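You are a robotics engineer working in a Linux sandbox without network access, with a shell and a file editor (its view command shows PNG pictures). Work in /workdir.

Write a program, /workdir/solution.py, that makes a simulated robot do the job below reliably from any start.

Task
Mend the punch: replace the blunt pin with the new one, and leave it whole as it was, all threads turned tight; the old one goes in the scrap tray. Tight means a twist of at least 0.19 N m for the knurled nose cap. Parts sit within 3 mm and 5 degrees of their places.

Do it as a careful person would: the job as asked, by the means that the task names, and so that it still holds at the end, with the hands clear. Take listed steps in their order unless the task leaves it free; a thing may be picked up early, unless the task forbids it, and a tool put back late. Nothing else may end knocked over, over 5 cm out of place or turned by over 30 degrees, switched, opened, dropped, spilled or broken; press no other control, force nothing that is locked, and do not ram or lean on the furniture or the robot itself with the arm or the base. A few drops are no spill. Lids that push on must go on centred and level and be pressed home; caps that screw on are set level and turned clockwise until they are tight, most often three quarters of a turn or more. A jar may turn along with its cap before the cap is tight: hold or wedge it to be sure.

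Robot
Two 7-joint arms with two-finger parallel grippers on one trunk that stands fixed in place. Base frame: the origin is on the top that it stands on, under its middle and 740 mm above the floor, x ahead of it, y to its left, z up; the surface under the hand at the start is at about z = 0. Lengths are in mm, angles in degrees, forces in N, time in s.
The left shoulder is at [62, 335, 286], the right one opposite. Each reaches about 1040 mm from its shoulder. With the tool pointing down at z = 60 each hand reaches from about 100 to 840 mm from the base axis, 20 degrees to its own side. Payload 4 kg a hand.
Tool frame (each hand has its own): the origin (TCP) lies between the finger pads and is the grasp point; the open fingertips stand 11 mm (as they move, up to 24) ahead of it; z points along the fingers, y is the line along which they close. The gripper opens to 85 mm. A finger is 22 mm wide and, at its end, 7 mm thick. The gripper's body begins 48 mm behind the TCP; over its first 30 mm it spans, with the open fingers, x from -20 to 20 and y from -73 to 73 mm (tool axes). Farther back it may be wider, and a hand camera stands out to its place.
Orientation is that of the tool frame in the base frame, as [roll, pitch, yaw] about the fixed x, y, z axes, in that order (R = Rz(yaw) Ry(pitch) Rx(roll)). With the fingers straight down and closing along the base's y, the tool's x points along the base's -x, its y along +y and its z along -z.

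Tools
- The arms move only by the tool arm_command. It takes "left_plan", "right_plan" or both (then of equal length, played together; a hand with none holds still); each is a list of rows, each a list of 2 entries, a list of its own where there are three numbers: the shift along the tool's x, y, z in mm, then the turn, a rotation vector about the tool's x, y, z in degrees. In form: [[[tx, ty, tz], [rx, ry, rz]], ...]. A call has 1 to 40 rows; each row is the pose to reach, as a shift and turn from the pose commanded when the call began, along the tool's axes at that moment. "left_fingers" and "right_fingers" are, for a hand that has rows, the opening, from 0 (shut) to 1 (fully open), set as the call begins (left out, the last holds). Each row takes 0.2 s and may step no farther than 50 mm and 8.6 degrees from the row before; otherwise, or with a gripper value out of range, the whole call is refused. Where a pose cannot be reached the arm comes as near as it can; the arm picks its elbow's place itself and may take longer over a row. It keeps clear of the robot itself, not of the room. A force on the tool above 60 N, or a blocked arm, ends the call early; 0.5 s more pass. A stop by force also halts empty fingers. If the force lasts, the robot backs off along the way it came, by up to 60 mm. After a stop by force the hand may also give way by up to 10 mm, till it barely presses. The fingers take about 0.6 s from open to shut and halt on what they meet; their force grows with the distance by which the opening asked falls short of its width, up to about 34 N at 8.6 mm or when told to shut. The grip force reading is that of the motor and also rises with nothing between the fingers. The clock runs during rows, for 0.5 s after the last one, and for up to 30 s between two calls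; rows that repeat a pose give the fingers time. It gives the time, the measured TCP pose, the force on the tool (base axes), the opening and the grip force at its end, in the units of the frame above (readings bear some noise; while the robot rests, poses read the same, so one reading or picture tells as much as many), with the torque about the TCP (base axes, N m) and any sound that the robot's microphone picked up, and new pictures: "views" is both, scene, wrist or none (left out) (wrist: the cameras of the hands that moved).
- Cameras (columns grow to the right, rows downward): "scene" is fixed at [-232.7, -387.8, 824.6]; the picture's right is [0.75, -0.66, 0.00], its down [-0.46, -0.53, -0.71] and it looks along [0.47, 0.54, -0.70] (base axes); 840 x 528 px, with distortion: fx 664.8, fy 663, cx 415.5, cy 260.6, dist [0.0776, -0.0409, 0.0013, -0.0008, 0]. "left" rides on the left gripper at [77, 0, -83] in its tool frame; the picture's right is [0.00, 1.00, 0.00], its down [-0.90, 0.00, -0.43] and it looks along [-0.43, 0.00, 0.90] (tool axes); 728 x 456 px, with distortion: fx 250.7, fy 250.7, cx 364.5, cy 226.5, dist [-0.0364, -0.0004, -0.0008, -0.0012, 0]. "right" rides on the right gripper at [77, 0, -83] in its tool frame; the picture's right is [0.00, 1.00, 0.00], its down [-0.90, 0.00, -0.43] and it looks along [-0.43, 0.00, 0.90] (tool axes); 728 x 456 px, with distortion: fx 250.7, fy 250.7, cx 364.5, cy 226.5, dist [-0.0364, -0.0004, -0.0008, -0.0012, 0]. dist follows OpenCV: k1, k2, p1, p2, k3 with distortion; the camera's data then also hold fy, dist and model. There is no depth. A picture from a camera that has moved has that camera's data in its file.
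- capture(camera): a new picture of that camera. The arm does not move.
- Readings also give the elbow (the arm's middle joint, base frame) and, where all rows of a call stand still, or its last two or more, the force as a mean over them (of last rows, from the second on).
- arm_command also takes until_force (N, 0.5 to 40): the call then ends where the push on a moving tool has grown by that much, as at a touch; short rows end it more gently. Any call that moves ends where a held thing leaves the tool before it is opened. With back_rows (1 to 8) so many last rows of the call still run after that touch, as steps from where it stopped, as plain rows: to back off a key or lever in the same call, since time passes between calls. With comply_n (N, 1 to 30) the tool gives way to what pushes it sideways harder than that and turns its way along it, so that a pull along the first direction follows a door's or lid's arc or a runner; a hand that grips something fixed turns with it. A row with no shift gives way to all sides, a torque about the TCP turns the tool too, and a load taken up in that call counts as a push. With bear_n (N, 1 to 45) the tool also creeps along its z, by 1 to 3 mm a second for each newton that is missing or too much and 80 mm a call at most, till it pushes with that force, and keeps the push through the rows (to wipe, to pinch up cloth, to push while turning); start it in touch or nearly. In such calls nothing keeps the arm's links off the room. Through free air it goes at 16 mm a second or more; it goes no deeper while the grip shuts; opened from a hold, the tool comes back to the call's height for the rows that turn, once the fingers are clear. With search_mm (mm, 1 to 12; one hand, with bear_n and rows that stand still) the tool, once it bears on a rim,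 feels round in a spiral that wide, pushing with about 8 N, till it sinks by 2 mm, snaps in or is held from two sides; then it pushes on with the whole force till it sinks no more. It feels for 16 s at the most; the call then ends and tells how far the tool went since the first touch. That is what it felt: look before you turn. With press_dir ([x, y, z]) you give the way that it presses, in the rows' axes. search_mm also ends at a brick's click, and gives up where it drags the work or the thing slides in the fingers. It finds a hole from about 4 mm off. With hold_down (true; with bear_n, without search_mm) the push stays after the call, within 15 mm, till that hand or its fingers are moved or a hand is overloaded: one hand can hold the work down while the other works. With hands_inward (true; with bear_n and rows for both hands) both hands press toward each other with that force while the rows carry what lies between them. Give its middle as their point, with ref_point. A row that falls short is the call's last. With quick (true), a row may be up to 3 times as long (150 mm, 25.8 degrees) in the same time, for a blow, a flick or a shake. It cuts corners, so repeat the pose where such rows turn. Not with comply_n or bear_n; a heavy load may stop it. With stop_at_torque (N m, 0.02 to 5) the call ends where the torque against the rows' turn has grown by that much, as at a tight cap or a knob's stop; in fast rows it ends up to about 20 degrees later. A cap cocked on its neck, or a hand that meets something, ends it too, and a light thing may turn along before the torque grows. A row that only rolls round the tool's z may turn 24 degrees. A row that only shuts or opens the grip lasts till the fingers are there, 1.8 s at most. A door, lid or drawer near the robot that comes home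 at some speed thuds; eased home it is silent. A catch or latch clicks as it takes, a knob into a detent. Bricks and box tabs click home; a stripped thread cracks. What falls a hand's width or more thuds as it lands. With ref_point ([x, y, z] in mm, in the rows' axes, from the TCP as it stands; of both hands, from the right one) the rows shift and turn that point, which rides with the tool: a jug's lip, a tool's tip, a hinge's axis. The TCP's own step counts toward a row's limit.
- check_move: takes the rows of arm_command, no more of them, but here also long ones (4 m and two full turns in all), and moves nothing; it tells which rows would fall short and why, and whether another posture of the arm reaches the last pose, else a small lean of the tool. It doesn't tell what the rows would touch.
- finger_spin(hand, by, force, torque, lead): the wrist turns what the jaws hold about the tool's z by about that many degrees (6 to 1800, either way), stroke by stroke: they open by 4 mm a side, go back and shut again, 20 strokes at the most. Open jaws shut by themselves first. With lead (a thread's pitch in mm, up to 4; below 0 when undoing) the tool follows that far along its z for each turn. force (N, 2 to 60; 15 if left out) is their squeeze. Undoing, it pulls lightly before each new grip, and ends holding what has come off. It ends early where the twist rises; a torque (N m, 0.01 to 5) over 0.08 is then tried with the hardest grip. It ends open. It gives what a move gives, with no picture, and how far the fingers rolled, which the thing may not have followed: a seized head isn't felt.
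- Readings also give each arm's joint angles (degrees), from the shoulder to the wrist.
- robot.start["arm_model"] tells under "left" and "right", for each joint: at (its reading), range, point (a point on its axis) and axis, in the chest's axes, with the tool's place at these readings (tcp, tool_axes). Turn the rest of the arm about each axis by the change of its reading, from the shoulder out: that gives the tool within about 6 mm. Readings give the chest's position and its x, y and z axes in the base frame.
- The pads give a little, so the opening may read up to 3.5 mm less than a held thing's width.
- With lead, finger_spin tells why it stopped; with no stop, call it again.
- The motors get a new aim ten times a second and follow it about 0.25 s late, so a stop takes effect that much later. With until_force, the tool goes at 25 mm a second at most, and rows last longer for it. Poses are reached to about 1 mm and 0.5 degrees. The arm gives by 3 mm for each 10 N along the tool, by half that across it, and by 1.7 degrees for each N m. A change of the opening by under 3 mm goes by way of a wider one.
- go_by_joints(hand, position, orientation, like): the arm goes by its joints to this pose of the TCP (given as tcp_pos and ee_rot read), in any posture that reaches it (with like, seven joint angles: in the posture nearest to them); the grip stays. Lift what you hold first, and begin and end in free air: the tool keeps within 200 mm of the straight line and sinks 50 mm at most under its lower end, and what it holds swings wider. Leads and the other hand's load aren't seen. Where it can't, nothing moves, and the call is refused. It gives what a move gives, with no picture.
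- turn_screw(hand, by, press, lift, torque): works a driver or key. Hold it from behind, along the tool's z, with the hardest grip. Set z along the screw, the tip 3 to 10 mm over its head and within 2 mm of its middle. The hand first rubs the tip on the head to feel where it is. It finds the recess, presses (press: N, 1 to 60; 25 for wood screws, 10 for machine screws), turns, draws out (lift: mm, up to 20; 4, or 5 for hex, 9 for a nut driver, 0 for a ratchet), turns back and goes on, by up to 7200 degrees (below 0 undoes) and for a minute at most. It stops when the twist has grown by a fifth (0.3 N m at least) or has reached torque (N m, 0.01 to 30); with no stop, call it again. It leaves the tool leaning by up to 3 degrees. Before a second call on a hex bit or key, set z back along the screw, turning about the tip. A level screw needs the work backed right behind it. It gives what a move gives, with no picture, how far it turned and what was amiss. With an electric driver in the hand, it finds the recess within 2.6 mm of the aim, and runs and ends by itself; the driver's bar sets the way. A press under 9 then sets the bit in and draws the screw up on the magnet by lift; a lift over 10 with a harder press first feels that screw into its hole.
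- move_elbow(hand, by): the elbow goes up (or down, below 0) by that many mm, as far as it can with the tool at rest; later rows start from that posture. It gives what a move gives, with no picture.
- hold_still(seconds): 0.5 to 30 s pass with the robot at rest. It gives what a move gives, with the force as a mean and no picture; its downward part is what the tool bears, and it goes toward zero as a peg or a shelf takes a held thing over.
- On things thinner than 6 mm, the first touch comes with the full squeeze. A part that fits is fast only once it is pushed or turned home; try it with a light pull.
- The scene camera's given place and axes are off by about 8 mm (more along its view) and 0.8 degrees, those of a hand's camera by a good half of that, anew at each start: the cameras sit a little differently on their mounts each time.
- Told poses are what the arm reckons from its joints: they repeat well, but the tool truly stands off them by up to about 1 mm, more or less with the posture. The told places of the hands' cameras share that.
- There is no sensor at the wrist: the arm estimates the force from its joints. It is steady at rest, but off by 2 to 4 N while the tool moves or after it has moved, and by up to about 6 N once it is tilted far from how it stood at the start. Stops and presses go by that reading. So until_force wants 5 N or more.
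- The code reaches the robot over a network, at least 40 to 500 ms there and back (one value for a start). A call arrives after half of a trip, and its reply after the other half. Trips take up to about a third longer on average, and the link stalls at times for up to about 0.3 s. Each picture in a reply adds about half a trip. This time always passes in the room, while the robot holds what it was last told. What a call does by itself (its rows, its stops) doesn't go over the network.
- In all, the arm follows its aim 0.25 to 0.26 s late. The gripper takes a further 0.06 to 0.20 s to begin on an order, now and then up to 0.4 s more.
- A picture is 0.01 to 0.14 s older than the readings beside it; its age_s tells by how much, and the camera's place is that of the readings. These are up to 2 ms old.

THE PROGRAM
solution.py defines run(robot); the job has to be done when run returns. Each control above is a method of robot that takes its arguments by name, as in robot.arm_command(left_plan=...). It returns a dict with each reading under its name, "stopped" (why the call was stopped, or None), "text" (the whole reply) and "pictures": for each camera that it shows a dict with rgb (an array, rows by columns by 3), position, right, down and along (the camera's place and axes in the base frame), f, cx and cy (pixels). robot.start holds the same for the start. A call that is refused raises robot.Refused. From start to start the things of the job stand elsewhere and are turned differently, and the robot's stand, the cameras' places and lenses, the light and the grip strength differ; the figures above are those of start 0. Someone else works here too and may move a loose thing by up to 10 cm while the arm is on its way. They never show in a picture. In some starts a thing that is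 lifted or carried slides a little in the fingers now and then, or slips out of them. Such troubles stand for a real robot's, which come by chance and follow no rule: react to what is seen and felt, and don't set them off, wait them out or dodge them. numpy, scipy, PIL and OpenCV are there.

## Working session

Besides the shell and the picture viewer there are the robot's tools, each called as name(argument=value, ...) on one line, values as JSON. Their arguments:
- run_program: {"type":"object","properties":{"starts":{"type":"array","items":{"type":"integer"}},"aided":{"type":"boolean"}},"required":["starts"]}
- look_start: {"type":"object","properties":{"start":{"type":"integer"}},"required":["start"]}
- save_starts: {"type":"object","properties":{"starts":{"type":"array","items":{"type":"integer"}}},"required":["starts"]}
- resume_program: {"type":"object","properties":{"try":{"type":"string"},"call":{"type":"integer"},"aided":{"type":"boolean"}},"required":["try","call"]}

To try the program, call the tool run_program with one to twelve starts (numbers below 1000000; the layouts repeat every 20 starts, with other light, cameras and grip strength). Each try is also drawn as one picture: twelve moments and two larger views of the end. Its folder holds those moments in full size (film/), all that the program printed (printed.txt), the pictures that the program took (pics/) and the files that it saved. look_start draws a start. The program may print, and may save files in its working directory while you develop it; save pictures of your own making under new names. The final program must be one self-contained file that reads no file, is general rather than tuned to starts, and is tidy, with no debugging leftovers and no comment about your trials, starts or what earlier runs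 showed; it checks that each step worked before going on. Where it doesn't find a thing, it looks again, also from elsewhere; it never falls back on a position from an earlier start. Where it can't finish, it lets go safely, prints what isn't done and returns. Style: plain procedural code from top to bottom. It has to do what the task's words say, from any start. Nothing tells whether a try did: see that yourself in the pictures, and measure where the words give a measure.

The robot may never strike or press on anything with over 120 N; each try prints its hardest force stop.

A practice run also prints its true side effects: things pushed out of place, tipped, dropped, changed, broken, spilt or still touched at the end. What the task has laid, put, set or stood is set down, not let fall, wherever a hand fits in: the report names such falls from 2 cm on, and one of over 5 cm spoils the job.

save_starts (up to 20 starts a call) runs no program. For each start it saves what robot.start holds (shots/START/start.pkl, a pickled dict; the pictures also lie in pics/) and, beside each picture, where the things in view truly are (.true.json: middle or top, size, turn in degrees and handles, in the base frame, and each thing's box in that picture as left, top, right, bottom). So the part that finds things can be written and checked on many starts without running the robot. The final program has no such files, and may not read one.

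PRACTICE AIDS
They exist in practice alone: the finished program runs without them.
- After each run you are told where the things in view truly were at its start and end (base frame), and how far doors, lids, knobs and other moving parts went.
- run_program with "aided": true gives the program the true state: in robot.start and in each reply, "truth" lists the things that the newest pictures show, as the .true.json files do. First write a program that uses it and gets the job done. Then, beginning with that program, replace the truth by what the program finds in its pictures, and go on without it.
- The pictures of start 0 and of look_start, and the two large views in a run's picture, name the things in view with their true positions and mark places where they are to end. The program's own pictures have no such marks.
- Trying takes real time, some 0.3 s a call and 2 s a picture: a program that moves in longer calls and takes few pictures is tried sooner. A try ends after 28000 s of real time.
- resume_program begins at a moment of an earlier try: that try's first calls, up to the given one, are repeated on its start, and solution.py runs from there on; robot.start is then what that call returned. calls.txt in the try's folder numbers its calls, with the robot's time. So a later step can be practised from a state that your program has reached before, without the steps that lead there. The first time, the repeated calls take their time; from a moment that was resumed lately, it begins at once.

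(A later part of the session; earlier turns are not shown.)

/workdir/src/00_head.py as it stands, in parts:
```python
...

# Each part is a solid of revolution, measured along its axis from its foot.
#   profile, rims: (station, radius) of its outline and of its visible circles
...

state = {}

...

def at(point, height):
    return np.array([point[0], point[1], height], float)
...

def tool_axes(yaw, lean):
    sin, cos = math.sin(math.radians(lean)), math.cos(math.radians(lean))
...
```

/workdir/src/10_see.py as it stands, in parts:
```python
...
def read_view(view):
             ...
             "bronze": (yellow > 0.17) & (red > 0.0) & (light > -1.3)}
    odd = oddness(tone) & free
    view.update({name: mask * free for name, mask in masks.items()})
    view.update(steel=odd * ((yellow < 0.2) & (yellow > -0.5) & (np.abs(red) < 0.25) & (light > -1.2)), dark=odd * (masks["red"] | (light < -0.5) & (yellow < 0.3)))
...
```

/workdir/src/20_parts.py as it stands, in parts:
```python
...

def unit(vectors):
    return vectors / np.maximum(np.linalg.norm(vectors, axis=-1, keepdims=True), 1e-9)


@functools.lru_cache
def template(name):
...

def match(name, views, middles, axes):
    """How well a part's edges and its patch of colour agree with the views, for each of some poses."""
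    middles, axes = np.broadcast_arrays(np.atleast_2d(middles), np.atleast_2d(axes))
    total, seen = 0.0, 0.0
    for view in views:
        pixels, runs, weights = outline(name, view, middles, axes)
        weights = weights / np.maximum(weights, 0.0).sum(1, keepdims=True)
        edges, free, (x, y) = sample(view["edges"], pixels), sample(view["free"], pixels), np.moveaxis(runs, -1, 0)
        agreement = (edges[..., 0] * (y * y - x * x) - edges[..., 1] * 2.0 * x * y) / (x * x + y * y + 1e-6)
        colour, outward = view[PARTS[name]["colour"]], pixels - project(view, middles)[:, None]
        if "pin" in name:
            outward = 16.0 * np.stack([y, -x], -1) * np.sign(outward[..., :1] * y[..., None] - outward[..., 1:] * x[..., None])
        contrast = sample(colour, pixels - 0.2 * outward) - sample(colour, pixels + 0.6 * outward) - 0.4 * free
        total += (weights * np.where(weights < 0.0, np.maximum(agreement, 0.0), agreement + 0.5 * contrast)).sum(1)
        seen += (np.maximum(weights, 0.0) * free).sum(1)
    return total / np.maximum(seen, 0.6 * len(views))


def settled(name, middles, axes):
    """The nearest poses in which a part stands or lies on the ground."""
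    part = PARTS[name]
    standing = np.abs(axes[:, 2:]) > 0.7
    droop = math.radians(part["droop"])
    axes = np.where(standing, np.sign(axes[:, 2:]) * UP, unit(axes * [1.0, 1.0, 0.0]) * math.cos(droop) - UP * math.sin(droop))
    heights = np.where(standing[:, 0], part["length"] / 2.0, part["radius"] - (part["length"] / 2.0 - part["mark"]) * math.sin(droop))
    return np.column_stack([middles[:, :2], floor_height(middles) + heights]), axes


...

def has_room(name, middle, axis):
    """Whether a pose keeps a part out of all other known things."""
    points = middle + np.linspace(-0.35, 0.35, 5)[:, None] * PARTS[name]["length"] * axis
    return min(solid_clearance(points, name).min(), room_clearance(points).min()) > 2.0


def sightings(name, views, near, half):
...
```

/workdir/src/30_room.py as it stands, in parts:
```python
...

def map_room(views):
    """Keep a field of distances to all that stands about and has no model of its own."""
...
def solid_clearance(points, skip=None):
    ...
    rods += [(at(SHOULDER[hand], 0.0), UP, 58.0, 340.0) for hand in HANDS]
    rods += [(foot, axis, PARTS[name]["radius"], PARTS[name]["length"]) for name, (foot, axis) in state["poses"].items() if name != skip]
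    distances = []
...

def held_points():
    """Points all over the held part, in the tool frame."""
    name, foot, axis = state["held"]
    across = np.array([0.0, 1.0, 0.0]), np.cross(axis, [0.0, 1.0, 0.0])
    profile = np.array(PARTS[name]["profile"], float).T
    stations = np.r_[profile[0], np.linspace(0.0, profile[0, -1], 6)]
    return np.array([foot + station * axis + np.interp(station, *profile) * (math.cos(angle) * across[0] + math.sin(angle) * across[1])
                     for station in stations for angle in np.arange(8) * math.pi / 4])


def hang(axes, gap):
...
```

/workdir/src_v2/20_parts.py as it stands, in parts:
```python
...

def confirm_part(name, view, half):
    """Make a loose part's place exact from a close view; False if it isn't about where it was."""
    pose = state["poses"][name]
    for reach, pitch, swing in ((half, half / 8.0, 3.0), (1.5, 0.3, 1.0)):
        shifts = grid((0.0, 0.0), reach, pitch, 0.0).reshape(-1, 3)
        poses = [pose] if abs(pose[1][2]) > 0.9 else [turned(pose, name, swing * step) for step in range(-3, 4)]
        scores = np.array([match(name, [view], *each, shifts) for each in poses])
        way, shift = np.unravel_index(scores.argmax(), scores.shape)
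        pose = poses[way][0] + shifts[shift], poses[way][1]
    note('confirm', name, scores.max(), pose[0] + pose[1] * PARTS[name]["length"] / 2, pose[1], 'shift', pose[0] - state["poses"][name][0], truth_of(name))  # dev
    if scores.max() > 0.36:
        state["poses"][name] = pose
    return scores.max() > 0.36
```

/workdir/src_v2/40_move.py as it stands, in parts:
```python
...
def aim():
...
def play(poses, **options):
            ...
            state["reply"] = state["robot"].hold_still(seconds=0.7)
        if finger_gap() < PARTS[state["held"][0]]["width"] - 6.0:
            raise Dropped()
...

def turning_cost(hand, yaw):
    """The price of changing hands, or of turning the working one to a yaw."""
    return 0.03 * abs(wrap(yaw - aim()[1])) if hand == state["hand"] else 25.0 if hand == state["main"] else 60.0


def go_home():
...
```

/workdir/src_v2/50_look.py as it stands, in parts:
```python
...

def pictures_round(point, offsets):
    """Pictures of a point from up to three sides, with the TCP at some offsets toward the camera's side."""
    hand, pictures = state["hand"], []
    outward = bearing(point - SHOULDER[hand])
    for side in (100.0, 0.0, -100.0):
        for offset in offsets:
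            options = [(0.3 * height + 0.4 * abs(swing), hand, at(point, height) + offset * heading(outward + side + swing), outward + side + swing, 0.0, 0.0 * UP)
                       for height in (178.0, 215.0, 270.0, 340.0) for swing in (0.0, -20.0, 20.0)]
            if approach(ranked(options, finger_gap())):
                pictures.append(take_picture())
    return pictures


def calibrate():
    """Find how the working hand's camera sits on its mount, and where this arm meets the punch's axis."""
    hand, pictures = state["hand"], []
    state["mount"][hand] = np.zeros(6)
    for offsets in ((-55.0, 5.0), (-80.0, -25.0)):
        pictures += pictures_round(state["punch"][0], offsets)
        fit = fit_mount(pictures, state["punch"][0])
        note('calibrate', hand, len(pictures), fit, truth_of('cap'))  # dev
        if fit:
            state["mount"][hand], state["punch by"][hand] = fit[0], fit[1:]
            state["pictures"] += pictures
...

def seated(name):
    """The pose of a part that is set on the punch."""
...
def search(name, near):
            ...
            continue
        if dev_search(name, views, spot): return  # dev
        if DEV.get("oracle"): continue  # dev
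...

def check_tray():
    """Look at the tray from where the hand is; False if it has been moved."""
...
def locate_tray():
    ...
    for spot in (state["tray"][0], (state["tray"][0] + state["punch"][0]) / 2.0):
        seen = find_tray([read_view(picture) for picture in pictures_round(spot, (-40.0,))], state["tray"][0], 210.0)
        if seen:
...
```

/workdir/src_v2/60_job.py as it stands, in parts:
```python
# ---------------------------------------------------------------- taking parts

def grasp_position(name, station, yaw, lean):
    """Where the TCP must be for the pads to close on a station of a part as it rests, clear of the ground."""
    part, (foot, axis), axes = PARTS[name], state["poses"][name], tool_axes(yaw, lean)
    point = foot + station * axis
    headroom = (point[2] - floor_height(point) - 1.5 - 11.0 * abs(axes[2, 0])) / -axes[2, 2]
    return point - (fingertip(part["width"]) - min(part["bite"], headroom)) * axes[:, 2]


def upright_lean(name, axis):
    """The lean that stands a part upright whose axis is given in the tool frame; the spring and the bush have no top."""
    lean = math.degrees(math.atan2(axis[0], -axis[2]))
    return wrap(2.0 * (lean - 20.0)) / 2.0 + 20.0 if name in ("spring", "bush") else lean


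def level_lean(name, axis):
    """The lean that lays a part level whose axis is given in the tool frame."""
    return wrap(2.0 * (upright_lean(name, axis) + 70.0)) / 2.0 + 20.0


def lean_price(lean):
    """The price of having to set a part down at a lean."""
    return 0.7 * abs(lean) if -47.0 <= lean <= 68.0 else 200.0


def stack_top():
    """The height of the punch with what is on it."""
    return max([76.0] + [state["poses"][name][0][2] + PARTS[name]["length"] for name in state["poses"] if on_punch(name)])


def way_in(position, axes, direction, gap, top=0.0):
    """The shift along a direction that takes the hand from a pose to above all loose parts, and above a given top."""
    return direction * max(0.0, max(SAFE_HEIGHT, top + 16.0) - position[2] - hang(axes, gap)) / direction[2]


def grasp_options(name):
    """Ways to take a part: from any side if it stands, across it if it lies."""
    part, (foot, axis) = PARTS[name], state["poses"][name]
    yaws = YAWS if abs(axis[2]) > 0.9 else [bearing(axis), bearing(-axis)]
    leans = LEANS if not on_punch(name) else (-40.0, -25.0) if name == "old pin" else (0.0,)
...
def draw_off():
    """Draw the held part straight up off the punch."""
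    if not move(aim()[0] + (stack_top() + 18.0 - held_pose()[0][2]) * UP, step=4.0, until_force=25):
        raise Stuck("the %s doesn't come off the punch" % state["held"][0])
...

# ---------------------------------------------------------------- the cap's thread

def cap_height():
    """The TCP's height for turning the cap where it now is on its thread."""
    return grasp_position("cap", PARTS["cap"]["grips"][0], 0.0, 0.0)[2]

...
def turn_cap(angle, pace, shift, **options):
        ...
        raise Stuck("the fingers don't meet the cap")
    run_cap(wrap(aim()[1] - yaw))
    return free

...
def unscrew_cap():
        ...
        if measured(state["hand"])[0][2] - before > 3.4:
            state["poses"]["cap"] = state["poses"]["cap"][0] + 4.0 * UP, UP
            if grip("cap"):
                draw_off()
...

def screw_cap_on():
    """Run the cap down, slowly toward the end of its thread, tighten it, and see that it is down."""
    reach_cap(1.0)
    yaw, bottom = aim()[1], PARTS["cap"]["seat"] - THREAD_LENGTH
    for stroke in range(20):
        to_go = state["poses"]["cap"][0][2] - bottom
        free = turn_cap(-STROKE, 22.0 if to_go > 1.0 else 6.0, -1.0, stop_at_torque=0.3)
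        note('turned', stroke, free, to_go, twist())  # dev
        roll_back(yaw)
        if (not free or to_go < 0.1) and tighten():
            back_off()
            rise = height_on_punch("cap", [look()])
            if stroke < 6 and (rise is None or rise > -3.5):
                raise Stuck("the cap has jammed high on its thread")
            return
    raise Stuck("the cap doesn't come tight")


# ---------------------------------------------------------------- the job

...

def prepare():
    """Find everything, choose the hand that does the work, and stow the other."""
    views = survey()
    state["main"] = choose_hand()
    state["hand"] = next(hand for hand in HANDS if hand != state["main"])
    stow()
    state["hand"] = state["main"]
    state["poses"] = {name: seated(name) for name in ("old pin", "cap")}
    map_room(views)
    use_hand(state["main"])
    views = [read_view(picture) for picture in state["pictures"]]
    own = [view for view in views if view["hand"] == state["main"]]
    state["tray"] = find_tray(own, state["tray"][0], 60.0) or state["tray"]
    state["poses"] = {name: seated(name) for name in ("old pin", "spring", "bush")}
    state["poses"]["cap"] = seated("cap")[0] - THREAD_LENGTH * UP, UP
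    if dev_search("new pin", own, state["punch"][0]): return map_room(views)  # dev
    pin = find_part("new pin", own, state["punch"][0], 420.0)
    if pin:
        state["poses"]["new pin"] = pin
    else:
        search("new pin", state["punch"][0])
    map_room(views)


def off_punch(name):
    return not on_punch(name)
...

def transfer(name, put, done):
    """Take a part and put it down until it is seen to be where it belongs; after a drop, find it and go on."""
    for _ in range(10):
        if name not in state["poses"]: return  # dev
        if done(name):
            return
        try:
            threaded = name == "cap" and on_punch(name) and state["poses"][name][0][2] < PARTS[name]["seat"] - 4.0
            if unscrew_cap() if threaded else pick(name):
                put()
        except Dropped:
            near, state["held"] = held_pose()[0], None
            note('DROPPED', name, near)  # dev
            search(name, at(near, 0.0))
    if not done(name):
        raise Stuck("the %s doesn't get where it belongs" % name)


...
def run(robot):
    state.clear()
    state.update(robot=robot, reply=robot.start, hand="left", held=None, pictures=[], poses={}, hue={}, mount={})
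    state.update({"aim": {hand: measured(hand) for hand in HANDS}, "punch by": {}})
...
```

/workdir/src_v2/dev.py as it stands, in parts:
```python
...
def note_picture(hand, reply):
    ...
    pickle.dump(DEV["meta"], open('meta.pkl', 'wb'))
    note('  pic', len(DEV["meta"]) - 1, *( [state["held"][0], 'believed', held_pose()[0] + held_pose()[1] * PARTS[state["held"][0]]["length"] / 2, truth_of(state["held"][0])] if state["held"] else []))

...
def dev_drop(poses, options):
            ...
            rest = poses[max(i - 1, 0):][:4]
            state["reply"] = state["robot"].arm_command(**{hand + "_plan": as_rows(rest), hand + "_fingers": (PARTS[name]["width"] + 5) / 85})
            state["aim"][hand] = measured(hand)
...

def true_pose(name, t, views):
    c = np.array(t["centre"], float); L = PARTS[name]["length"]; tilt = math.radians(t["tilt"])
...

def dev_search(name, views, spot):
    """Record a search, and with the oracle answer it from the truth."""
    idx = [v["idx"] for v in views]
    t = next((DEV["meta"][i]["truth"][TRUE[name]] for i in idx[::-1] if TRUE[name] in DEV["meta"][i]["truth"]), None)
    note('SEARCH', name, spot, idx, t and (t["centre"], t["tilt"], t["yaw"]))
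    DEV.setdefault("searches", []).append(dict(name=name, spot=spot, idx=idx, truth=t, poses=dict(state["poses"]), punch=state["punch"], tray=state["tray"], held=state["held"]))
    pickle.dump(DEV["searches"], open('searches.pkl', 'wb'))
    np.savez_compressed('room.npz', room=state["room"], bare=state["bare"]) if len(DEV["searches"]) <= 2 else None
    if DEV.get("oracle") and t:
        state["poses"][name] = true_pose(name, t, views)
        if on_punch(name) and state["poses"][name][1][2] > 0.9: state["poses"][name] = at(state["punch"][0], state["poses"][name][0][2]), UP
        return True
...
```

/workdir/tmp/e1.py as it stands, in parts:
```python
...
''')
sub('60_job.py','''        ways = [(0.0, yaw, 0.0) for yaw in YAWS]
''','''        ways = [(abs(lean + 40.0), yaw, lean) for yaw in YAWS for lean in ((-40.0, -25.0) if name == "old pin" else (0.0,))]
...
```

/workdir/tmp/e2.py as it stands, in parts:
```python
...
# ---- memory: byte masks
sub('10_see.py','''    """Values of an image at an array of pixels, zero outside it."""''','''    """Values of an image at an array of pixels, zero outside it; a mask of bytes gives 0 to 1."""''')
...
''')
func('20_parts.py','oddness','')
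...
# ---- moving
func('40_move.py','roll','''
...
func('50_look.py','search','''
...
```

```bash
cd /workdir && python - <<'E'
import sys,re; sys.path.insert(0,'/workdir/tmp')
from ed import *
s=open('/workdir/src/00_head.py').read()
i=s.index('# Each part is a solid'); j=s.index('state = {}')
s=s[:i]+'''# Each part is a solid of revolution. Its pose is its middle and the axis from its foot to its top.
#   profile, rims: (distance from the foot, radius) of its outline and of its visible circles
#   lying, droop: the height of its middle and its slope when it lies
#   grips, bite: how far from its middle it may be gripped, the best first, and how far the fingertips pass that place
#   width, opening: the finger gap on it and round it
#   seat: the height of its middle when it is set on the punch
PIN = dict(rims=[(19, 10.5), (23, 10.5)], radius=10.5, lying=8.7, droop=5.5, bite=16.0, width=12.0, opening=28.0, seat=97.0)
PIN_TAIL = [(0, 6), (19, 6), (19.01, 10.5), (23, 10.5), (23.01, 6)]
PARTS = {
    "old pin": dict(PIN, profile=PIN_TAIL + [(74, 6), (79, 3.5)], length=79.0, grips=(22.0, 6.0, -3.0), colour="dark"),
    "new pin": dict(PIN, profile=PIN_TAIL + [(68, 6), (80, 0.8)], length=80.0, grips=(8.0, -3.0, 18.0), colour="steel"),
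    "spring": dict(profile=[(0, 9.8), (22, 9.8)], rims=[(0, 6.5), (0, 9.5), (7.3, 9.5), (14.7, 9.5), (22, 9.5), (22, 6.5)], length=22.0, radius=10.5,
                   lying=10.5, droop=0.0, grips=(0.0,), bite=7.0, width=21.0, opening=37.0, seat=91.0, colour="green"),
    "bush": dict(profile=[(0, 11), (16, 11)], rims=[(0, 7), (0, 11), (16, 11), (16, 7)], length=16.0, radius=11.0,
                 lying=11.0, droop=0.0, grips=(0.0,), bite=5.5, width=22.0, opening=38.0, seat=110.0, colour="bronze"),
    "cap": dict(profile=[(0, 18), (55, 18), (58, 16)], rims=[(0, 15), (0, 18), (58, 16), (58, 6.7)], length=58.0, radius=18.0,
                lying=18.5, droop=0.0, grips=(6.0, -7.0, 16.0), bite=15.0, width=36.0, opening=52.0, seat=100.0, colour="black"),
}

'''+s[j:]
s=s.replace('''def at(point, height):''','''def unit(vectors):
    return vectors / np.maximum(np.linalg.norm(vectors, axis=-1, keepdims=True), 1e-9)


def at(point, height):''')
s=s.replace('''def tool_axes(yaw, lean):''','''def along_part(name, middle, axis, count=2):
    """Evenly spaced points on a part's axis, from its foot to its top."""
    return middle + np.linspace(-0.5, 0.5, count)[:, None] * PARTS[name]["length"] * axis


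def tool_axes(yaw, lean):''')
open('/workdir/src/00_head.py','w').write(s)

func('20_parts.py','unit','')
func('20_parts.py','match','''
def match(name, views, middles, axes):
    """How well a part's edges, its colour and the ground round it agree with the views, for each of some poses."""
    middles, axes = np.broadcast_arrays(np.atleast_2d(middles), np.atleast_2d(axes))
    total, seen = 0.0, 0.0
    for view in views:
        pixels, runs, weights = outline(name, view, middles, axes)
        weights = weights / np.maximum(weights, 0.0).sum(1, keepdims=True)
        edges, free, (x, y) = sample(view["edges"], pixels), sample(view["free"], pixels), np.moveaxis(runs, -1, 0)
        agreement = (edges[..., 0] * (y * y - x * x) - edges[..., 1] * 2.0 * x * y) / (x * x + y * y + 1e-6)
        colour, outward = view[PARTS[name]["colour"]], pixels - project(view, middles)[:, None]
        if "pin" in name:
            outward = np.stack([y, -x], -1) * np.sign(outward[..., :1] * y[..., None] - outward[..., 1:] * x[..., None])
            contrast = sample(colour, pixels - 4.0 * outward) + sample(view["ground"], pixels + 7.0 * outward) - free
        else:
            contrast = sample(colour, pixels - 0.15 * outward) - sample(colour, pixels + 0.6 * outward) - 0.4 * free
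        total += (weights * np.where(weights < 0.0, np.maximum(agreement, 0.0), agreement + 0.5 * contrast)).sum(1)
        seen += (np.maximum(weights, 0.0) * free).sum(1)
    return total / np.maximum(seen, 0.6 * len(views))
''')
sub('10_see.py','''    odd = oddness(tone) & free
''','''    masks["ground"], odd = masks["table"] | masks["yellow"], oddness(tone) & free
''')
func('20_parts.py','settled','''
def settled(name, middles, axes):
    """The nearest poses in which a part stands or lies on the ground."""
    part = PARTS[name]
    standing, droop = np.abs(axes[..., 2:]) > 0.7, math.radians(part["droop"])
    axes = np.where(standing, np.sign(axes[..., 2:]) * UP, unit(axes * [1.0, 1.0, 0.0]) * math.cos(droop) - UP * math.sin(droop))
    heights = floor_height(middles)[..., None] + np.where(standing, part["length"] / 2.0, part["lying"])
    return np.concatenate([middles[..., :2], heights], -1), axes
''')
func('20_parts.py','has_room','''
def has_room(name, middle, axis):
    """Whether a pose keeps a part out of all other known things; a pin must also keep off the unknown ones, whose edges look like it."""
    points = along_part(name, middle, axis, 7)[1:-1]
    return solid_clearance(points, name).min() > 2.0 and ("pin" not in name or room_clearance(points).min() > 2.0)
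''')
s=open('/workdir/src/20_parts.py').read()
s+='''def confirm_part(name, view, half):
    """Make a loose part's pose exact from a close view; False if it isn't about where it was."""
    middle, axis = state["poses"][name]
    for reach, pitch, swing in ((half, half / 8.0, 4.0), (1.5, 0.3, 1.0)):
        spins = Rotation.from_euler("z", swing * np.arange(-3, 4)[:, None] * (abs(axis[2]) < 0.9), degrees=True)
        middles = grid(middle, reach, pitch, middle[2]).reshape(-1, 3)
        score, middle, axis = max(((scores.max(), middles[scores.argmax()], turned) for turned in np.unique(spins.apply(axis), axis=0)
                                   for scores in [match(name, [view], middles, turned)]), key=lambda fit: fit[0])
    note('confirm', name, score, middle, axis, 'shift', middle - state["poses"][name][0], truth_of(name))  # dev
    if score > 0.45:
        state["poses"][name] = middle, axis
    return score > 0.45


'''
open('/workdir/src/20_parts.py','w').write(s)

func('30_room.py','map_room','''
def map_room(views, least):
    """Keep a field of distances to all that stands about, has no model of its own and is of some least height."""
    heights, cells = height_map(views), grid(MAP_CENTRE, MAP_HALF, MAP_PITCH, 0.0)
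    modelled = (cells[..., 0] < 125.0) | within(cells, state["punch"], 95.0, 80.0) | within(cells, state["tray"], 115.0, 85.0)
    for name, pose in state["poses"].items():
        for point in along_part(name, *pose, 9):
            modelled |= np.linalg.norm((cells - point)[..., :2], axis=2) < 16.0
    heights[modelled] = 0.0
    blobs, count = ndimage.label(heights > 0)
    slight = (np.bincount(blobs.ravel()) * MAP_PITCH ** 2 < 400.0) | (ndimage.maximum(heights, blobs, np.arange(count + 1)) < least)
    heights[slight[blobs]] = 0.0
    beside = {level: cv2.distanceTransform((heights < level).astype(np.uint8), cv2.DIST_L2, 5) * MAP_PITCH for level in MAP_LEVELS[1:]}
    state["room"] = np.dstack([np.min([np.maximum(distance, height - level) for level, distance in beside.items()], 0)
                               for height in np.arange(0.0, 440.0, MAP_PITCH).tolist()]).astype(np.float16)
    state["bare"] = share(views, "table", cells)
''')
sub('30_room.py','''rods += [(foot, axis, PARTS[name]["radius"], PARTS[name]["length"]) for name, (foot, axis) in state["poses"].items() if name != skip]''',
'''rods += [(along_part(name, *pose)[0], pose[1], PARTS[name]["radius"], PARTS[name]["length"]) for name, pose in state["poses"].items() if name != skip]''')
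func('30_room.py','held_points','''
def held_points():
    """Points all over the held part, in the tool frame."""
    name, middle, axis = state["held"]
    across = np.array([0.0, 1.0, 0.0]), np.cross(axis, [0.0, 1.0, 0.0])
    profile = np.array(PARTS[name]["profile"], float).T
    stations = np.r_[profile[0], np.linspace(0.0, profile[0, -1], 6)]
    return np.array([middle + (station - profile[0, -1] / 2.0) * axis + np.interp(station, *profile) * (math.cos(angle) * across[0] + math.sin(angle) * across[1])
                     for station in stations for angle in np.arange(8) * math.pi / 4])
''')
E
cat > tmp/t8.py <<'E'
# why can't these be reached?
exec(open('/workdir/tmp/rl.py').read())
from collections import Counter
for r,k in (('31',4),('39',3),('34',6),('35',2),('32',20),('38',7),('36',9),('38',6),('32',0)):
    d=sorted(glob.glob('/workdir/runs/021_start'+r))[-1]
    S=pickle.load(open(d+'/searches.pkl','rb')); M=loadrun(d.split('/')[-1]); R=np.load(d+'/room.npz'); s=S[k]; name=s['name']
    views=[getview(M[i]) for i in s['idx']]
    state.update(poses={n:(f+a*PARTS[n]['length']/2,a) for n,(f,a) in s['poses'].items()},punch=s['punch'],tray=s['tray'],room=R['room'],bare=R['bare'],held=None)
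    F=sightings(name,views,s['spot'],240.0); state['poses'][name]=F[0][1:]
    print(r,k,name,short(F[0]),'punch',short(s['punch']),'tray',short(s['tray']))
    pickle.dump((name,{k:state[k] for k in ('poses','punch','tray','room','bare','held')}),open('/workdir/tmp/case_%s_%d.pkl'%(r,k),'wb'))
E
python build.py; python tmp/t8.py
```

```text
1506 lines
31 4 old pin (1.11 [557.6 -49.9 8.7] [0.16 -0.98 -0.10]) punch ([470.3 -98.2 0.00] -0.02) tray ([711.0 -74.0 0.00] 0.00)
39 3 old pin (0.93 [282.3 -241.6 8.7] [0.99 0.05 -0.10]) punch ([203.3 -69.5 0.00] 90.2) tray ([231.0 -311.0 0.00] 90.0)
34 6 new pin (0.66 [64.4 33.0 8.7] [-0.47 0.88 -0.10]) punch ([201.0 30.3 0.00] 90.0) tray ([225.0 -209.0 0.00] 90.0)
35 2 bush (1.08 [277.7 3.6 44.0] [0.00 0.00 1.00]) punch ([253.6 -18.0 0.00] 90.1) tray ([279.0 -257.0 0.00] 90.0)
32 20 cap (1.22 [438.3 99.7 18.5] [0.48 0.88 0.00]) punch ([202.3 29.8 0.00] 89.9) tray ([225.0 -209.0 0.00] 87.0)
38 7 new pin (0.91 [353.9 145.1 8.7] [0.99 -0.07 -0.10]) punch ([202.5 30.0 0.00] 89.9) tray ([228.0 -209.0 0.00] 93.0)
36 9 spring (0.82 [204.8 217.8 10.5] [0.09 1.00 0.00]) punch ([204.0 80.3 0.00] 90.0) tray ([228.0 -161.0 0.00] 93.0)
38 6 new pin (0.68 [259.8 106.1 8.7] [-0.22 -0.97 -0.10]) punch ([202.5 30.0 0.00] 89.9) tray ([228.0 -209.0 0.00] 93.0)
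32 0 new pin (1.06 [81.1 -19.8 40.0] [0.00 0.00 1.00]) punch ([202.3 29.8 0.00] 89.9) tray ([225.0 -209.0 0.00] 87.0)
```

```bash
cd /workdir && python - <<'E'
import sys,re; sys.path.insert(0,'/workdir/tmp')
from ed import *
# ---- 40_move
sub('40_move.py','''if finger_gap() < PARTS[state["held"][0]]["width"] - 6.0:''','''if finger_gap() < state["width"] - 6.0:''')
func('40_move.py','turning_cost','''
def turning_cost(hand, yaw):
    """The price of changing hands or of turning the working one to a yaw, and of not using the main hand."""
    return (0.03 * abs(wrap(yaw - aim()[1])) if hand == state["hand"] else 25.0) + (0.0 if hand == state["main"] else 35.0)
''')
# ---- 50_look
func('50_look.py','pictures_round','''
def pictures_round(point, offsets):
    """Pictures of a point from up to three sides, with the TCP at some offsets toward the camera's side."""
    hand, pictures = state["hand"], []
    outward = bearing(point - SHOULDER[hand])
    for side in (100.0, 0.0, -100.0):
        for offset in offsets:
            options = [(0.3 * height + 0.4 * abs(swing), hand, at(point, height) + offset * heading(outward + side + swing), outward + side + swing, 0.0, 0.0 * UP)
                       for height in (178.0, 215.0, 270.0, 340.0) for swing in (0.0, -20.0, 20.0)]
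            if approach(ranked(options, finger_gap())):
                pictures.append(take_picture())
    return pictures


def views_round(point, offset=20.0):
    """Views of a point from several sides; from the other hand if the working one is empty and doesn't get them."""
    views = [read_view(picture) for picture in pictures_round(point, (offset,))]
    other = next(hand for hand in HANDS if hand != state["hand"])
    if len(views) < 2 and not state["held"] and apart(point, SHOULDER[other]) < 680.0:
        use_hand(other)
        views = [read_view(picture) for picture in pictures_round(point, (offset,))]
    return views
''')
s=open('/workdir/src/50_look.py').read()
i=s.index('def seated(name)'); j=s.index('def check_tray')
s=s[:i]+'''def seated(name, rise=0.0):
    """The pose of a part that is set on the punch."""
    return at(state["punch"][0], PARTS[name]["seat"] + rise), UP


def on_punch(name):
    return name in state["poses"] and apart(state["poses"][name][0], state["punch"][0]) < 8.0


def in_tray(name):
    """Whether both ends of a part are inside the scrap tray and low down."""
    ends = along_part(name, *state["poses"][name])
    return within(ends, state["tray"], 66.0, 51.0).all() and ends[:, 2].max() < 27.0


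def find_on_punch(name, views):
    """Note how high a part shows on the punch's axis; False if it doesn't."""
    rises = np.arange(-9.0, 30.0, 0.5)
    scores = match(name, views, seated(name)[0] + rises[:, None] * UP, UP)
    note('on punch', name, scores.max(), rises[scores.argmax()], truth_of(name))  # dev
    if scores.max() > 0.5:
        state["poses"][name] = seated(name, rises[scores.argmax()] if rises[scores.argmax()] > 5.0 else 0.0)
    return scores.max() > 0.5


def loose_parts():
    return [name for name in state["poses"] if not on_punch(name) and not in_tray(name)]


def missing(name, view):
    """Whether a picture shows that a loose part has gone from its place."""
    middle, axis = state["poses"][name]
    shown = sample(view["free"], outline(name, view, middle[None], axis[None])[0]).mean() > 0.9
    if not shown or apart(middle, view["position"]) > 260.0 or not in_sight(middle, view["position"], name):
        return False
    score = match(name, [view], grid(middle, 5.0, 0.8, middle[2]).reshape(-1, 3), axis).max()
    note('  still', name, score, truth_of(name))  # dev
    return score < 0.35


def all_in_place(view):
    """Check the loose parts against a picture and search for those that have gone; False if any had."""
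    gone = [(name, state["poses"].pop(name)[0]) for name in loose_parts() if missing(name, view)]
    for name, near in gone:
        search(name, near)
    return not gone


def search(name, near):
    """Find a part that isn't where it was: round a point first, then farther and farther off."""
    state["poses"].pop(name, None)
    if not state["held"]:
        set_fingers(85.0)
    punch, tried = state["punch"][0], []
    spots = [at(near, 0.0), punch] + [punch + reach * heading(angle) for reach in (230.0, 460.0) for angle in (90.0, -90.0, 0.0, 45.0, -45.0, 135.0, -135.0)]
    for spot in (spot for spot in spots if spot[0] > -30.0):
        views = views_round(spot)
        if dev_search(name, views, spot): return  # dev
        seat_free = not any(on_punch(other) and PARTS[other]["seat"] == PARTS[name]["seat"] for other in PARTS)
        if views and seat_free and apart(spot, punch) < 90.0 and find_on_punch(name, views):
            return
        for fit in sightings(name, views, spot, 300.0)[:2] if views else []:
            note('sighting', name, fit, truth_of(name))  # dev
            if fit[0] < 0.5 or any(apart(fit[1], other[1]) < 20.0 for other in tried):
                continue
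            if apart(fit[1], spot) > 70.0:
                closer = views_round(fit[1])
                fit = (sightings(name, closer, fit[1], 60.0) + [(0.0, *fit[1:])])[0] if len(closer) > 1 else fit
                note('  closer', name, fit, truth_of(name))  # dev
            tried.append(fit)
            if fit[0] > 0.72:
                state["poses"][name] = fit[1:]
                return
    best = max(tried, key=lambda fit: fit[0], default=[0.0])
    if best[0] < 0.55:
        raise Stuck("the %s isn't in sight" % name)
    state["poses"][name] = best[1:]


'''+s[j:]
open('/workdir/src/50_look.py','w').write(s)
sub('50_look.py','''seen = find_tray([read_view(picture) for picture in pictures_round(spot, (-40.0,))], state["tray"][0], 210.0)''','''seen = find_tray(views_round(spot, -40.0), state["tray"][0], 210.0)''')

s=open('/workdir/src/60_job.py').read()
j=s.index("# ---------------------------------------------------------------- the cap's thread")
s='''# ---------------------------------------------------------------- taking parts

def grasp_position(name, offset, width, axes):
    """Where the TCP must be for the pads to close on a place along a part as it rests, clear of the ground."""
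    middle, axis = state["poses"][name]
    point = middle + offset * axis
    headroom = (point[2] - floor_height(point) - 1.5 - 11.0 * abs(axes[2, 0])) / -axes[2, 2]
    return point - (fingertip(width) - min(PARTS[name]["bite"], headroom)) * axes[:, 2]


def on_collar(name, position, axes):
    """Whether the pads would meet a pin's collar."""
    middle, axis = state["poses"][name]
    local = (middle - 17.0 * axis + np.linspace(-9.0, 9.0, 3)[:, None] * np.cross(axis, axes[:, 1]) - position) @ axes
    return "pin" in name and ((np.abs(local[:, 0]) < 12.5) & (local[:, 2] < fingertip(12.0) + 2.0)).any()


def upright_lean(name, axis):
    """The lean that stands a part upright whose axis is given in the tool frame; the spring and the bush have no top."""
    if abs(axis[1]) > 0.7:
        return 110.0
    lean = math.degrees(math.atan2(axis[0], -axis[2]))
    return wrap(2.0 * (lean - 20.0)) / 2.0 + 20.0 if name in ("spring", "bush") else lean


def level_lean(name, axis):
    """The lean that lays a part level whose axis is given in the tool frame."""
    return wrap(2.0 * (upright_lean(name, axis) + 70.0)) / 2.0 + 20.0


def lean_price(lean):
    """The price of having to set a part down at a lean."""
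    return 0.7 * abs(lean) if -47.0 <= lean <= 68.0 else 200.0


def stack_top():
    """The height of the punch with what is on it."""
    return max([76.0] + [state["poses"][name][0][2] + PARTS[name]["length"] / 2.0 for name in state["poses"] if on_punch(name)])


def way_in(position, axes, direction, gap, top=0.0):
    """The shift along a direction that takes the hand from a pose to above all loose parts, and above a given top."""
    return direction * max(0.0, max(SAFE_HEIGHT, top + 16.0) - position[2] - hang(axes, gap)) / direction[2]


def grasp_options(name, width):
    """Ways to take a part: from any side if it stands; across it if it lies, or by its ends if the width is its length.

    A grasp is dear if the part must be laid down again before it can be stood upright, or if it is like one that failed.
    """
    part, axis, loose = PARTS[name], state["poses"][name][1], not on_punch(name)
    yaws = YAWS if abs(axis[2]) > 0.9 else bearing(axis) + np.array([0.0, 180.0]) + 90.0 * (width == part["length"] != part["width"])
    leans = LEANS if loose else (-40.0, -25.0) if name == "old pin" else (0.0,)
    offsets = part["grips"][:1] if not loose else (0.0,) if width != part["width"] else part["grips"]
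    target, options = state["tray" if name == "old pin" else "punch"][0], []
    for yaw, lean, offset in itertools.product(yaws, leans, offsets):
        axes = tool_axes(yaw, lean)
        position, upright, level = grasp_position(name, offset, width, axes), upright_lean(name, axes.T @ axis), level_lean(name, axes.T @ axis)
        if on_collar(name, position, axes):
            continue
        cost = lean_price(level * 0.7) + abs(offset) if name == "old pin" else min(lean_price(upright), 150.0 + lean_price(level)) + 8.0 * offsets.index(offset)
        cost += 0.3 * abs(lean) + sum(40.0 * ((axes.T @ failed).trace() > 2.7) for failed in state["failed"])
        if loose and not in_sight(state["poses"][name][0], position + axes @ CAMERA, name):
            cost += 40.0
        way = way_in(position, axes, -axes[:, 2], width + 16.0, 0.0 if loose else stack_top())
        for hand in HANDS if loose else [state["main"]]:
            onward = min(300.0, strain(hand, at(target, 120.0), tool_axes(bearing(target - SHOULDER[hand]), 0.0)))
            options.append((cost + onward + turning_cost(hand, yaw), hand, position, yaw, lean, way))
    return options


def reach_part(name):
    """Go to the way in of the best grasp and set the fingers; narrow openings and the part's ends come last. The grasp and its width."""
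    part = PARTS[name]
    ways = [(part["width"], 16.0), (part["width"], 8.0)]
    if "pin" not in name and abs(state["poses"][name][1][2]) < 0.3:
        ways += [(part["length"], 16.0), (part["length"], 8.0)]
    for width, spare in ways:
        chosen = approach(ranked(grasp_options(name, width), width + spare, name))
        if chosen:
            set_fingers(width + spare)
            return *chosen, width
    raise Stuck("the %s can't be reached" % name)


def follow(name, position, yaw):
    """Look at a loose part again and carry a grasp along with its exact pose; None if it or another has been moved."""
    view, (middle, axis) = look(), state["poses"][name]
    if in_sight(middle, view["position"], name) and not confirm_part(name, view, 12.0):
        search(name, middle)
        return None
    if not all_in_place(view):
        return None
    spin = wrap(bearing(state["poses"][name][1]) - bearing(axis))
    return state["poses"][name][0] + Rotation.from_euler("z", spin, degrees=True).apply(position - middle), yaw + spin


def grip(name, width):
    """Shut the fingers on a part and note how it sits in them; False if they met something else."""
    position, axes = measured(state["hand"])
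    set_fingers(0.0)
    if abs(finger_gap() - width) > 3.5:
        return False
    middle, axis = state["poses"].pop(name)
    axis = unit(axes.T @ axis * ([1.0, 0.0, 1.0] if width == PARTS[name]["width"] else [0.0, 1.0, 0.0]))
    if (tool_axes(0.0, upright_lean(name, axis)) @ axis)[2] < -0.5:
        axis = -axis
    state["held"], state["width"], state["failed"] = (name, axes.T @ (middle - position) * [1.0, 0.0, 1.0], axis), width, []
    return True


def held_pose():
    """The held part's pose in the base frame."""
    position, axes = measured(state["hand"])
    return position + axes @ state["held"][1], axes @ state["held"][2]


def draw_off():
    """Draw the held part straight up off the punch."""
    name = state["held"][0]
    if not move(aim()[0] + (stack_top() + 18.0 - along_part(name, *held_pose())[:, 2].min()) * UP, step=4.0, until_force=25):
        raise Stuck("the %s doesn't come off the punch" % name)


def back_off():
    """Draw the hand back along its own axis to above the loose parts."""
    position, axes = state["aim"][state["hand"]]
    way = way_in(position, axes, -axes[:, 2], finger_gap())
    move(position - max(45.0, np.linalg.norm(way)) * axes[:, 2], step=20.0)


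def pick(name):
    """Take a part from the punch or the table; False if it wasn't as expected, in which case it has been found anew."""
    loose = not on_punch(name)
    position, yaw, lean, width = reach_part(name)
    opening = finger_gap()
    if loose:
        grasp = follow(name, position, yaw)
        if not grasp:
            return False
        position, yaw = grasp
    axes = tool_axes(yaw, lean)
    glide(position + axes[:, 2] * ((aim()[0] - position) @ axes[:, 2]), yaw, lean)
    if feel_to(position):
        if loose and lean >= 0.0 and in_sight(state["poses"][name][0], position + axes @ CAMERA, name):
            confirm_part(name, look(), 3.0)
        if grip(name, width):
            if loose:
                move(aim()[0] + 8.0 * UP, step=4.0)
                back_off()
            else:
                draw_off()
            return True
    state["failed"].append(axes)
    set_fingers(opening)
    back_off()
    search(name, state["poses"][name][0])
    return False


# ---------------------------------------------------------------- putting parts down

def let_go():
    """Open the fingers, note where the part was left, and draw back."""
    name = state["held"][0]
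    state["poses"][name], state["held"] = held_pose(), None
    set_fingers(state["width"] + 16.0)
    back_off()


def setting(point, yaw, lean):
    """The TCP's pose and way in with which the held part comes down on the ground with its middle over a point."""
    axes = tool_axes(yaw, lean)
    position = at(point - axes @ state["held"][1], floor_height(point) - hang(axes, state["width"]))
    return position, yaw, lean, way_in(position, axes, UP, state["width"])


def set_down(position):
    """Lower the held part to a position until it is borne, and let go; False if it met something higher up."""
    feel_to(position + 12.0 * UP)
    move(position - 8.0 * UP, step=2.0, until_force=6)
    if aim()[0][2] > position[2] + 14.0:
        return False
    let_go()
    return True


def parking_spots():
    """Bare spots of the table with their prices: near the punch, but well away from the robot and all other things."""
    punch, others = state["punch"][0], [state["poses"][name][0] for name in loose_parts()]
    spots = grid(punch, 300.0, 20.0, 0.0).reshape(-1, 3)
    bare = ndimage.minimum_filter(ndimage.uniform_filter(state["bare"], 3), 13)[map_cells(spots)[:2]] > 0.5
    rooms = np.minimum(solid_clearance(spots + 5.0 * UP), room_clearance(spots + 5.0 * UP))
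    for spot, room in zip(spots[bare & (rooms > 45.0)], rooms[bare & (rooms > 45.0)]):
        crowding = sum(max(0.0, 120.0 - apart(spot, other)) for other in others) + max(0.0, 170.0 - apart(spot, state["tray"][0]))
        yield 0.15 * apart(spot, punch) + 0.5 * (crowding + max(0.0, 80.0 - room) + max(0.0, 190.0 - spot[0])), spot


def parking_options():
    """Ways to put the held part on the table: upright if the hand can lean so, or else lying so that a leaning grasp can follow."""
    hand, (name, _, axis) = state["hand"], state["held"]
    places = itertools.product(sorted(parking_spots(), key=lambda entry: entry[0])[:80], YAWS[::3])
    if lean_price(upright_lean(name, axis)) < 100.0:
        return [(price + turning_cost(hand, yaw), hand, *setting(spot, yaw, upright_lean(name, axis))) for (price, spot), yaw in places]
    lean = level_lean(name, axis)
    grasps = ranked([(price, hand, at(spot, 32.0), yaw, -25.0, -90.0 * tool_axes(yaw, -25.0)[:, 2]) for (price, spot), yaw in places], PARTS[name]["opening"])
    return [(price, hand, *setting(spot, yaw - bearing(tool_axes(0.0, lean) @ axis), lean)) for price, _, spot, yaw, *_ in grasps]


def set_aside():
    """Put the held part on a bare spot of the table, and see that it stays there."""
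    name = state["held"][0]
    for _ in range(4):
        chosen = approach(ranked(parking_options(), state["width"] + 16.0))
        if not chosen:
            break
        if not all_in_place(look()):
            continue
        if set_down(chosen[0]):
            state["poses"][name] = settled(name, *state["poses"][name])
            if not confirm_part(name, look(), 8.0):
                search(name, state["poses"][name][0])
            return
        state["bare"][map_cells(grid(held_pose()[0], 8.0, 4.0, 0.0).reshape(-1, 3))[:2]] = 0.0
    raise Stuck("there is no room to set the %s down" % name)


def scrap():
    """Lay the held pin in the tray, as flat as the tray's rim lets the hand come."""
    hand, (name, _, axis) = state["hand"], state["held"]
    level = level_lean(name, axis)
    for _ in range(4):
        middle, turn = state["tray"]
        options = [(20.0 * abs(math.sin(math.radians(swing))) + 0.5 * abs(level + tilt) + 0.1 * abs(tilt), hand, *setting(middle, turn + swing, level + tilt))
                   for swing in YAWS for tilt in (-28.0, -15.0, 0.0, 15.0, 28.0)]
        chosen = approach(ranked(options, PARTS[name]["opening"], load=True))
        if not chosen:
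            return set_aside()
        if check_tray() and set_down(chosen[0]):
            return search(name, middle)
        locate_tray()
    raise Stuck("the scrap tray doesn't stay in place")


def fit():
    """Set the held part on the punch, feeling for its seat; set it aside if it is held the wrong way for that."""
    hand, (name, middle, axis) = state["hand"], state["held"]
    lean, seat = upright_lean(name, axis), seated(name)[0]
    way = (max(stack_top() + 12.0, SAFE_HEIGHT) + PARTS[name]["length"] / 2.0 - seat[2]) * UP
    options = [(turning_cost(hand, yaw), hand, seat + 6.0 * UP - tool_axes(yaw, lean) @ middle, yaw, lean, way) for yaw in YAWS]
    stack = {other: state["poses"].pop(other) for other in list(state["poses"]) if on_punch(other)}
    best = ranked(options, PARTS[name]["opening"]) if lean_price(lean) < 100.0 else []
    state["poses"].update(stack)
    chosen = approach(best)
    if not chosen:
        return set_aside()
    look()  # dev
    position = chosen[0] - 6.0 * UP
    position = position + dev_offset(name)  # dev
    glide(at(position, aim()[0][2]))
    move(position - 6.0 * UP, step=3.0, until_force=7)
    if aim()[0][2] > position[2] + 9.0:
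        down = state["aim"][hand][1].T @ -UP
        play([state["aim"][hand]] * 3, bear_n=6, search_mm=5, press_dir=down.tolist())
    note('fit', name, aim()[0] - position)  # dev
    if aim()[0][2] > position[2] + 14.0:
        if name == "cap" and aim()[0][2] > position[2] + 40.0:
            state["held"] = name, middle, -axis
        draw_off()
        return set_aside()
    let_go()
    if not find_on_punch(name, [look()]):
        search(name, seat)


'''+s[j:]
open('/workdir/src/60_job.py','w').write(s)
sub('60_job.py','''return grasp_position("cap", PARTS["cap"]["grips"][0], 0.0, 0.0)[2]''','''return grasp_position("cap", PARTS["cap"]["grips"][0], PARTS["cap"]["width"], tool_axes(0.0, 0.0))[2]''')
func('60_job.py','run_cap','''
def cap_rise():
    """How far the cap stands over the place where its thread begins."""
    return state["poses"]["cap"][0][2] - PARTS["cap"]["seat"]
''')
sub('60_job.py','''    run_cap(wrap(aim()[1] - yaw))
''','''    state["poses"]["cap"] = seated("cap", np.clip(cap_rise() + THREAD_PITCH * wrap(aim()[1] - yaw) / 360.0, -THREAD_LENGTH, 0.0))
''')
sub('60_job.py','''            state["poses"]["cap"] = state["poses"]["cap"][0] + 4.0 * UP, UP
            if grip("cap"):''','''            state["poses"]["cap"] = seated("cap", cap_rise() + 4.0)
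            if grip("cap", PARTS["cap"]["width"]):''')
func('60_job.py','screw_cap_on','''
def screw_cap_on():
    """Run the cap down, slowly toward the end of its thread, tighten it, and see that it is down."""
    reach_cap(1.0)
    yaw = aim()[1]
    for stroke in range(20):
        to_go = cap_rise() + THREAD_LENGTH
        free = turn_cap(-STROKE, 22.0 if to_go > 1.0 else 6.0, -1.0, stop_at_torque=0.3)
        note('turned', stroke, free, to_go, twist())  # dev
        roll_back(yaw)
        if (not free or to_go < 0.1) and tighten():
            back_off()
            scores = match("cap", [look()], np.array([seated("cap", -THREAD_LENGTH - 1.0)[0], seated("cap")[0]]), UP)
            note('down', scores, truth_of('cap'))  # dev
            if stroke < 6 and scores[0] < scores[1]:
                raise Stuck("the cap has jammed high on its thread")
            return
    raise Stuck("the cap doesn't come tight")
''')
func('60_job.py','prepare','''
def prepare():
    """Find everything, choose the hand that does the work, and stow the other."""
    views = survey()
    state["main"] = choose_hand()
    state["hand"] = next(hand for hand in HANDS if hand != state["main"])
    stow()
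    state["hand"] = state["main"]
    state["poses"] = {name: seated(name) for name in ("old pin", "cap")}
    map_room(views, 0.0)
    use_hand(state["main"])
    views = [read_view(picture) for picture in state["pictures"]]
    own = [view for view in views if view["hand"] == state["main"]]
    state["tray"] = find_tray(own, state["tray"][0], 60.0) or state["tray"]
    state["poses"] = {name: seated(name, -THREAD_LENGTH * (name == "cap")) for name in ("old pin", "spring", "bush", "cap")}
    map_room(views, 130.0)
    dev_search("new pin", own, state["punch"][0])  # dev
    fits = sightings("new pin", own, state["punch"][0], 420.0)
    note('first sight', fits[:2], truth_of("new pin"))  # dev
    if fits and fits[0][0] > 0.8:
        state["poses"]["new pin"] = fits[0][1:]
    else:
        search("new pin", fits[0][1] if fits else state["punch"][0])
    map_room(views, 0.0)
''')
func('60_job.py','transfer','''
def transfer(name, put, done):
    """Take a part and put it down until it is seen to be where it belongs; after a drop, find it and go on."""
    near = state["punch"][0]
    for _ in range(10):
        if name not in state["poses"]:
            search(name, near)
        if done(name):
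            return
        try:
            if unscrew_cap() if name == "cap" and on_punch(name) and cap_rise() < -4.0 else pick(name):
                put()
        except Dropped:
            near, state["held"] = held_pose()[0], None
            note('DROPPED', name, near)  # dev
    raise Stuck("the %s doesn't get where it belongs" % name)
''')
sub('60_job.py','held=None, pictures=[]','held=None, failed=[], pictures=[]')
sub('dev.py','''held_pose()[0] + held_pose()[1] * PARTS[state["held"][0]]["length"] / 2''','held_pose()[0]')
sub('dev.py','(PARTS[name]["width"] + 5) / 85','(state["width"] + 5) / 85')
func('dev.py','true_pose','''
def dev_offset(name):
    r = DEV.get("offset", 0)
    o = r * heading(aim()[1]) * DEV["rng"].choice((-1, 1)) * DEV["rng"].uniform(0.6, 1.0)
    if r: note('OFFSET', name, o)
    return o
''')
func('dev.py','dev_search','''
def dev_search(name, views, spot):
    """Record a search."""
    idx = [v["idx"] for v in views]
    t = next((DEV["meta"][i]["truth"][TRUE[name]] for i in idx[::-1] if TRUE[name] in DEV["meta"][i]["truth"]), None)
    note('SEARCH', name, spot, idx, t and (t["centre"], t["tilt"], t["yaw"]))
    DEV.setdefault("searches", []).append(dict(name=name, spot=spot, idx=idx, truth=t, poses=dict(state["poses"]), punch=state["punch"], tray=state["tray"], held=state["held"], mid=True))
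    pickle.dump(DEV["searches"], open('searches.pkl', 'wb'))
    np.savez_compressed('room.npz', room=state["room"], bare=state["bare"]) if len(DEV["searches"]) <= 2 else None
    return False
''')
E
python build.py; python -m pyflakes solution.py 2>&1 | head; cat > tmp/t9.py <<'E'
exec(open('/workdir/tmp/rl.py').read())
for f in sorted(glob.glob('/workdir/tmp/case_*.pkl')):
    name,st=pickle.load(open(f,'rb')); state.update(st); state.update(failed=[]); state['main']=state['hand']=choose_hand(); state['aim']={h:(np.array([300.,0,200]),tool_axes(0,0)) for h in HANDS}
    p=PARTS[name]; print(f[-8:-4],name,short(state['poses'][name]),state['main'])
    for w,sp in [(p['width'],16.),(p['width'],8.)]+([(p['length'],16.),(p['length'],8.)] if 'pin' not in name and abs(state['poses'][name][1][2])<.3 else []):
        t0=time.time(); B=ranked(grasp_options(name,w),w+sp,name)
        print('   ',w,sp,len(B),[short((b[0],b[1],b[2],wrap(b[3]),b[4])) for b in B[:2]],'%.1fs'%(time.time()-t0))
E
python tmp/t9.py
```

```text
1544 lines
python3.13: No module named pyflakes
31_4 old pin ([557.6 -49.9 8.7] [0.16 -0.98 -0.10]) right
    12.0 16.0 10 ['(101.4 right [559.4 -60.9 27.5] -80.8 -15.0)', '(102.0 right [559.4 -60.9 27.5] 99.2 15.0)'] 0.1s
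    12.0 8.0 10 ['(72.3 right [558.5 -55.8 25.5] -80.8 0.00)', '(72.8 right [558.5 -55.8 25.5] 99.2 0.00)'] 0.1s
32_0 new pin ([81.1 -19.8 40.0] [0.00 0.00 1.00]) right
    12.0 16.0 10 ['(48.6 right [84.5 -19.8 55.2] 0.00 -25.0)', '(50.5 right [83.1 -20.3 55.7] -15.0 -15.0)'] 0.8s
    12.0 8.0 10 ['(49.2 right [84.5 -19.8 55.2] 0.00 -25.0)', '(50.4 right [85.6 -21.0 54.5] -15.0 -35.0)'] 0.8s
2_20 cap ([438.3 99.7 18.5] [0.48 0.88 0.00]) right
    36.0 16.0 0 [] 0.2s
    36.0 8.0 0 [] 0.2s
    58.0 16.0 0 [] 0.1s
    58.0 8.0 0 [] 0.1s
34_6 new pin ([64.4 33.0 8.7] [-0.47 0.88 -0.10]) right
    12.0 16.0 0 [] 0.1s
    12.0 8.0 1 ['(119.9 right [44.2 70.5 24.3] -61.6 55.0)'] 0.1s
35_2 bush ([277.7 3.6 44.0] [0.00 0.00 1.00]) right
    22.0 16.0 10 ['(38.0 right [282.2 6.2 63.3] 30.0 -15.0)', '(41.7 right [277.7 3.6 62.3] 30.0 0.00)'] 0.4s
    22.0 8.0 10 ['(43.1 right [277.7 3.6 62.3] 30.0 0.00)', '(48.1 right [282.2 6.2 63.3] 30.0 -15.0)'] 0.5s
36_9 spring ([204.8 217.8 10.5] [0.09 1.00 0.00]) left
    21.0 16.0 8 ['(155.7 right [205.6 225.8 27.7] 84.9 -25.0)', '(197.9 left [204.1 209.8 27.7] 84.9 25.0)'] 0.0s
    21.0 8.0 8 ['(155.7 right [205.6 225.8 27.7] 84.9 -25.0)', '(197.9 left [204.1 209.8 27.7] 84.9 25.0)'] 0.0s
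    22.0 16.0 10 ['(178.0 left [212.8 217.1 27.7] -5.1 -25.0)', '(185.6 left [216.5 216.8 27.3] -5.1 -35.0)'] 0.1s
    22.0 8.0 10 ['(178.0 left [212.8 217.1 27.7] -5.1 -25.0)', '(185.6 left [216.5 216.8 27.3] -5.1 -35.0)'] 0.1s
38_6 new pin ([259.8 106.1 8.7] [-0.22 -0.97 -0.10]) right
    12.0 16.0 10 ['(174.6 right [260.5 109.0 25.5] 77.1 0.00)', '(199.4 right [259.4 104.2 27.5] 77.1 15.0)'] 0.1s
    12.0 8.0 10 ['(175.5 right [260.5 109.0 25.5] 77.1 0.00)', '(199.7 right [259.4 104.2 27.5] 77.1 15.0)'] 0.1s
38_7 new pin ([353.9 145.1 8.7] [0.99 -0.07 -0.10]) right
    12.0 16.0 10 ['(173.4 right [351.0 145.3 25.5] 176.1 0.00)', '(174.1 right [361.9 144.6 25.5] 176.1 0.00)'] 0.1s
    12.0 8.0 10 ['(173.4 right [351.0 145.3 25.5] 176.1 0.00)', '(174.1 right [361.9 144.6 25.5] 176.1 0.00)'] 0.1s
39_3 old pin ([282.3 -241.6 8.7] [0.99 0.05 -0.10]) left
    12.0 16.0 10 ['(67.2 left [304.2 -240.4 25.5] 3.0 0.00)', '(72.4 left [304.2 -240.4 25.5] -177.0 0.00)'] 0.2s
    12.0 8.0 10 ['(67.4 left [304.2 -240.4 25.5] 3.0 0.00)', '(72.6 left [304.2 -240.4 25.5] -177.0 0.00)'] 0.2s
```

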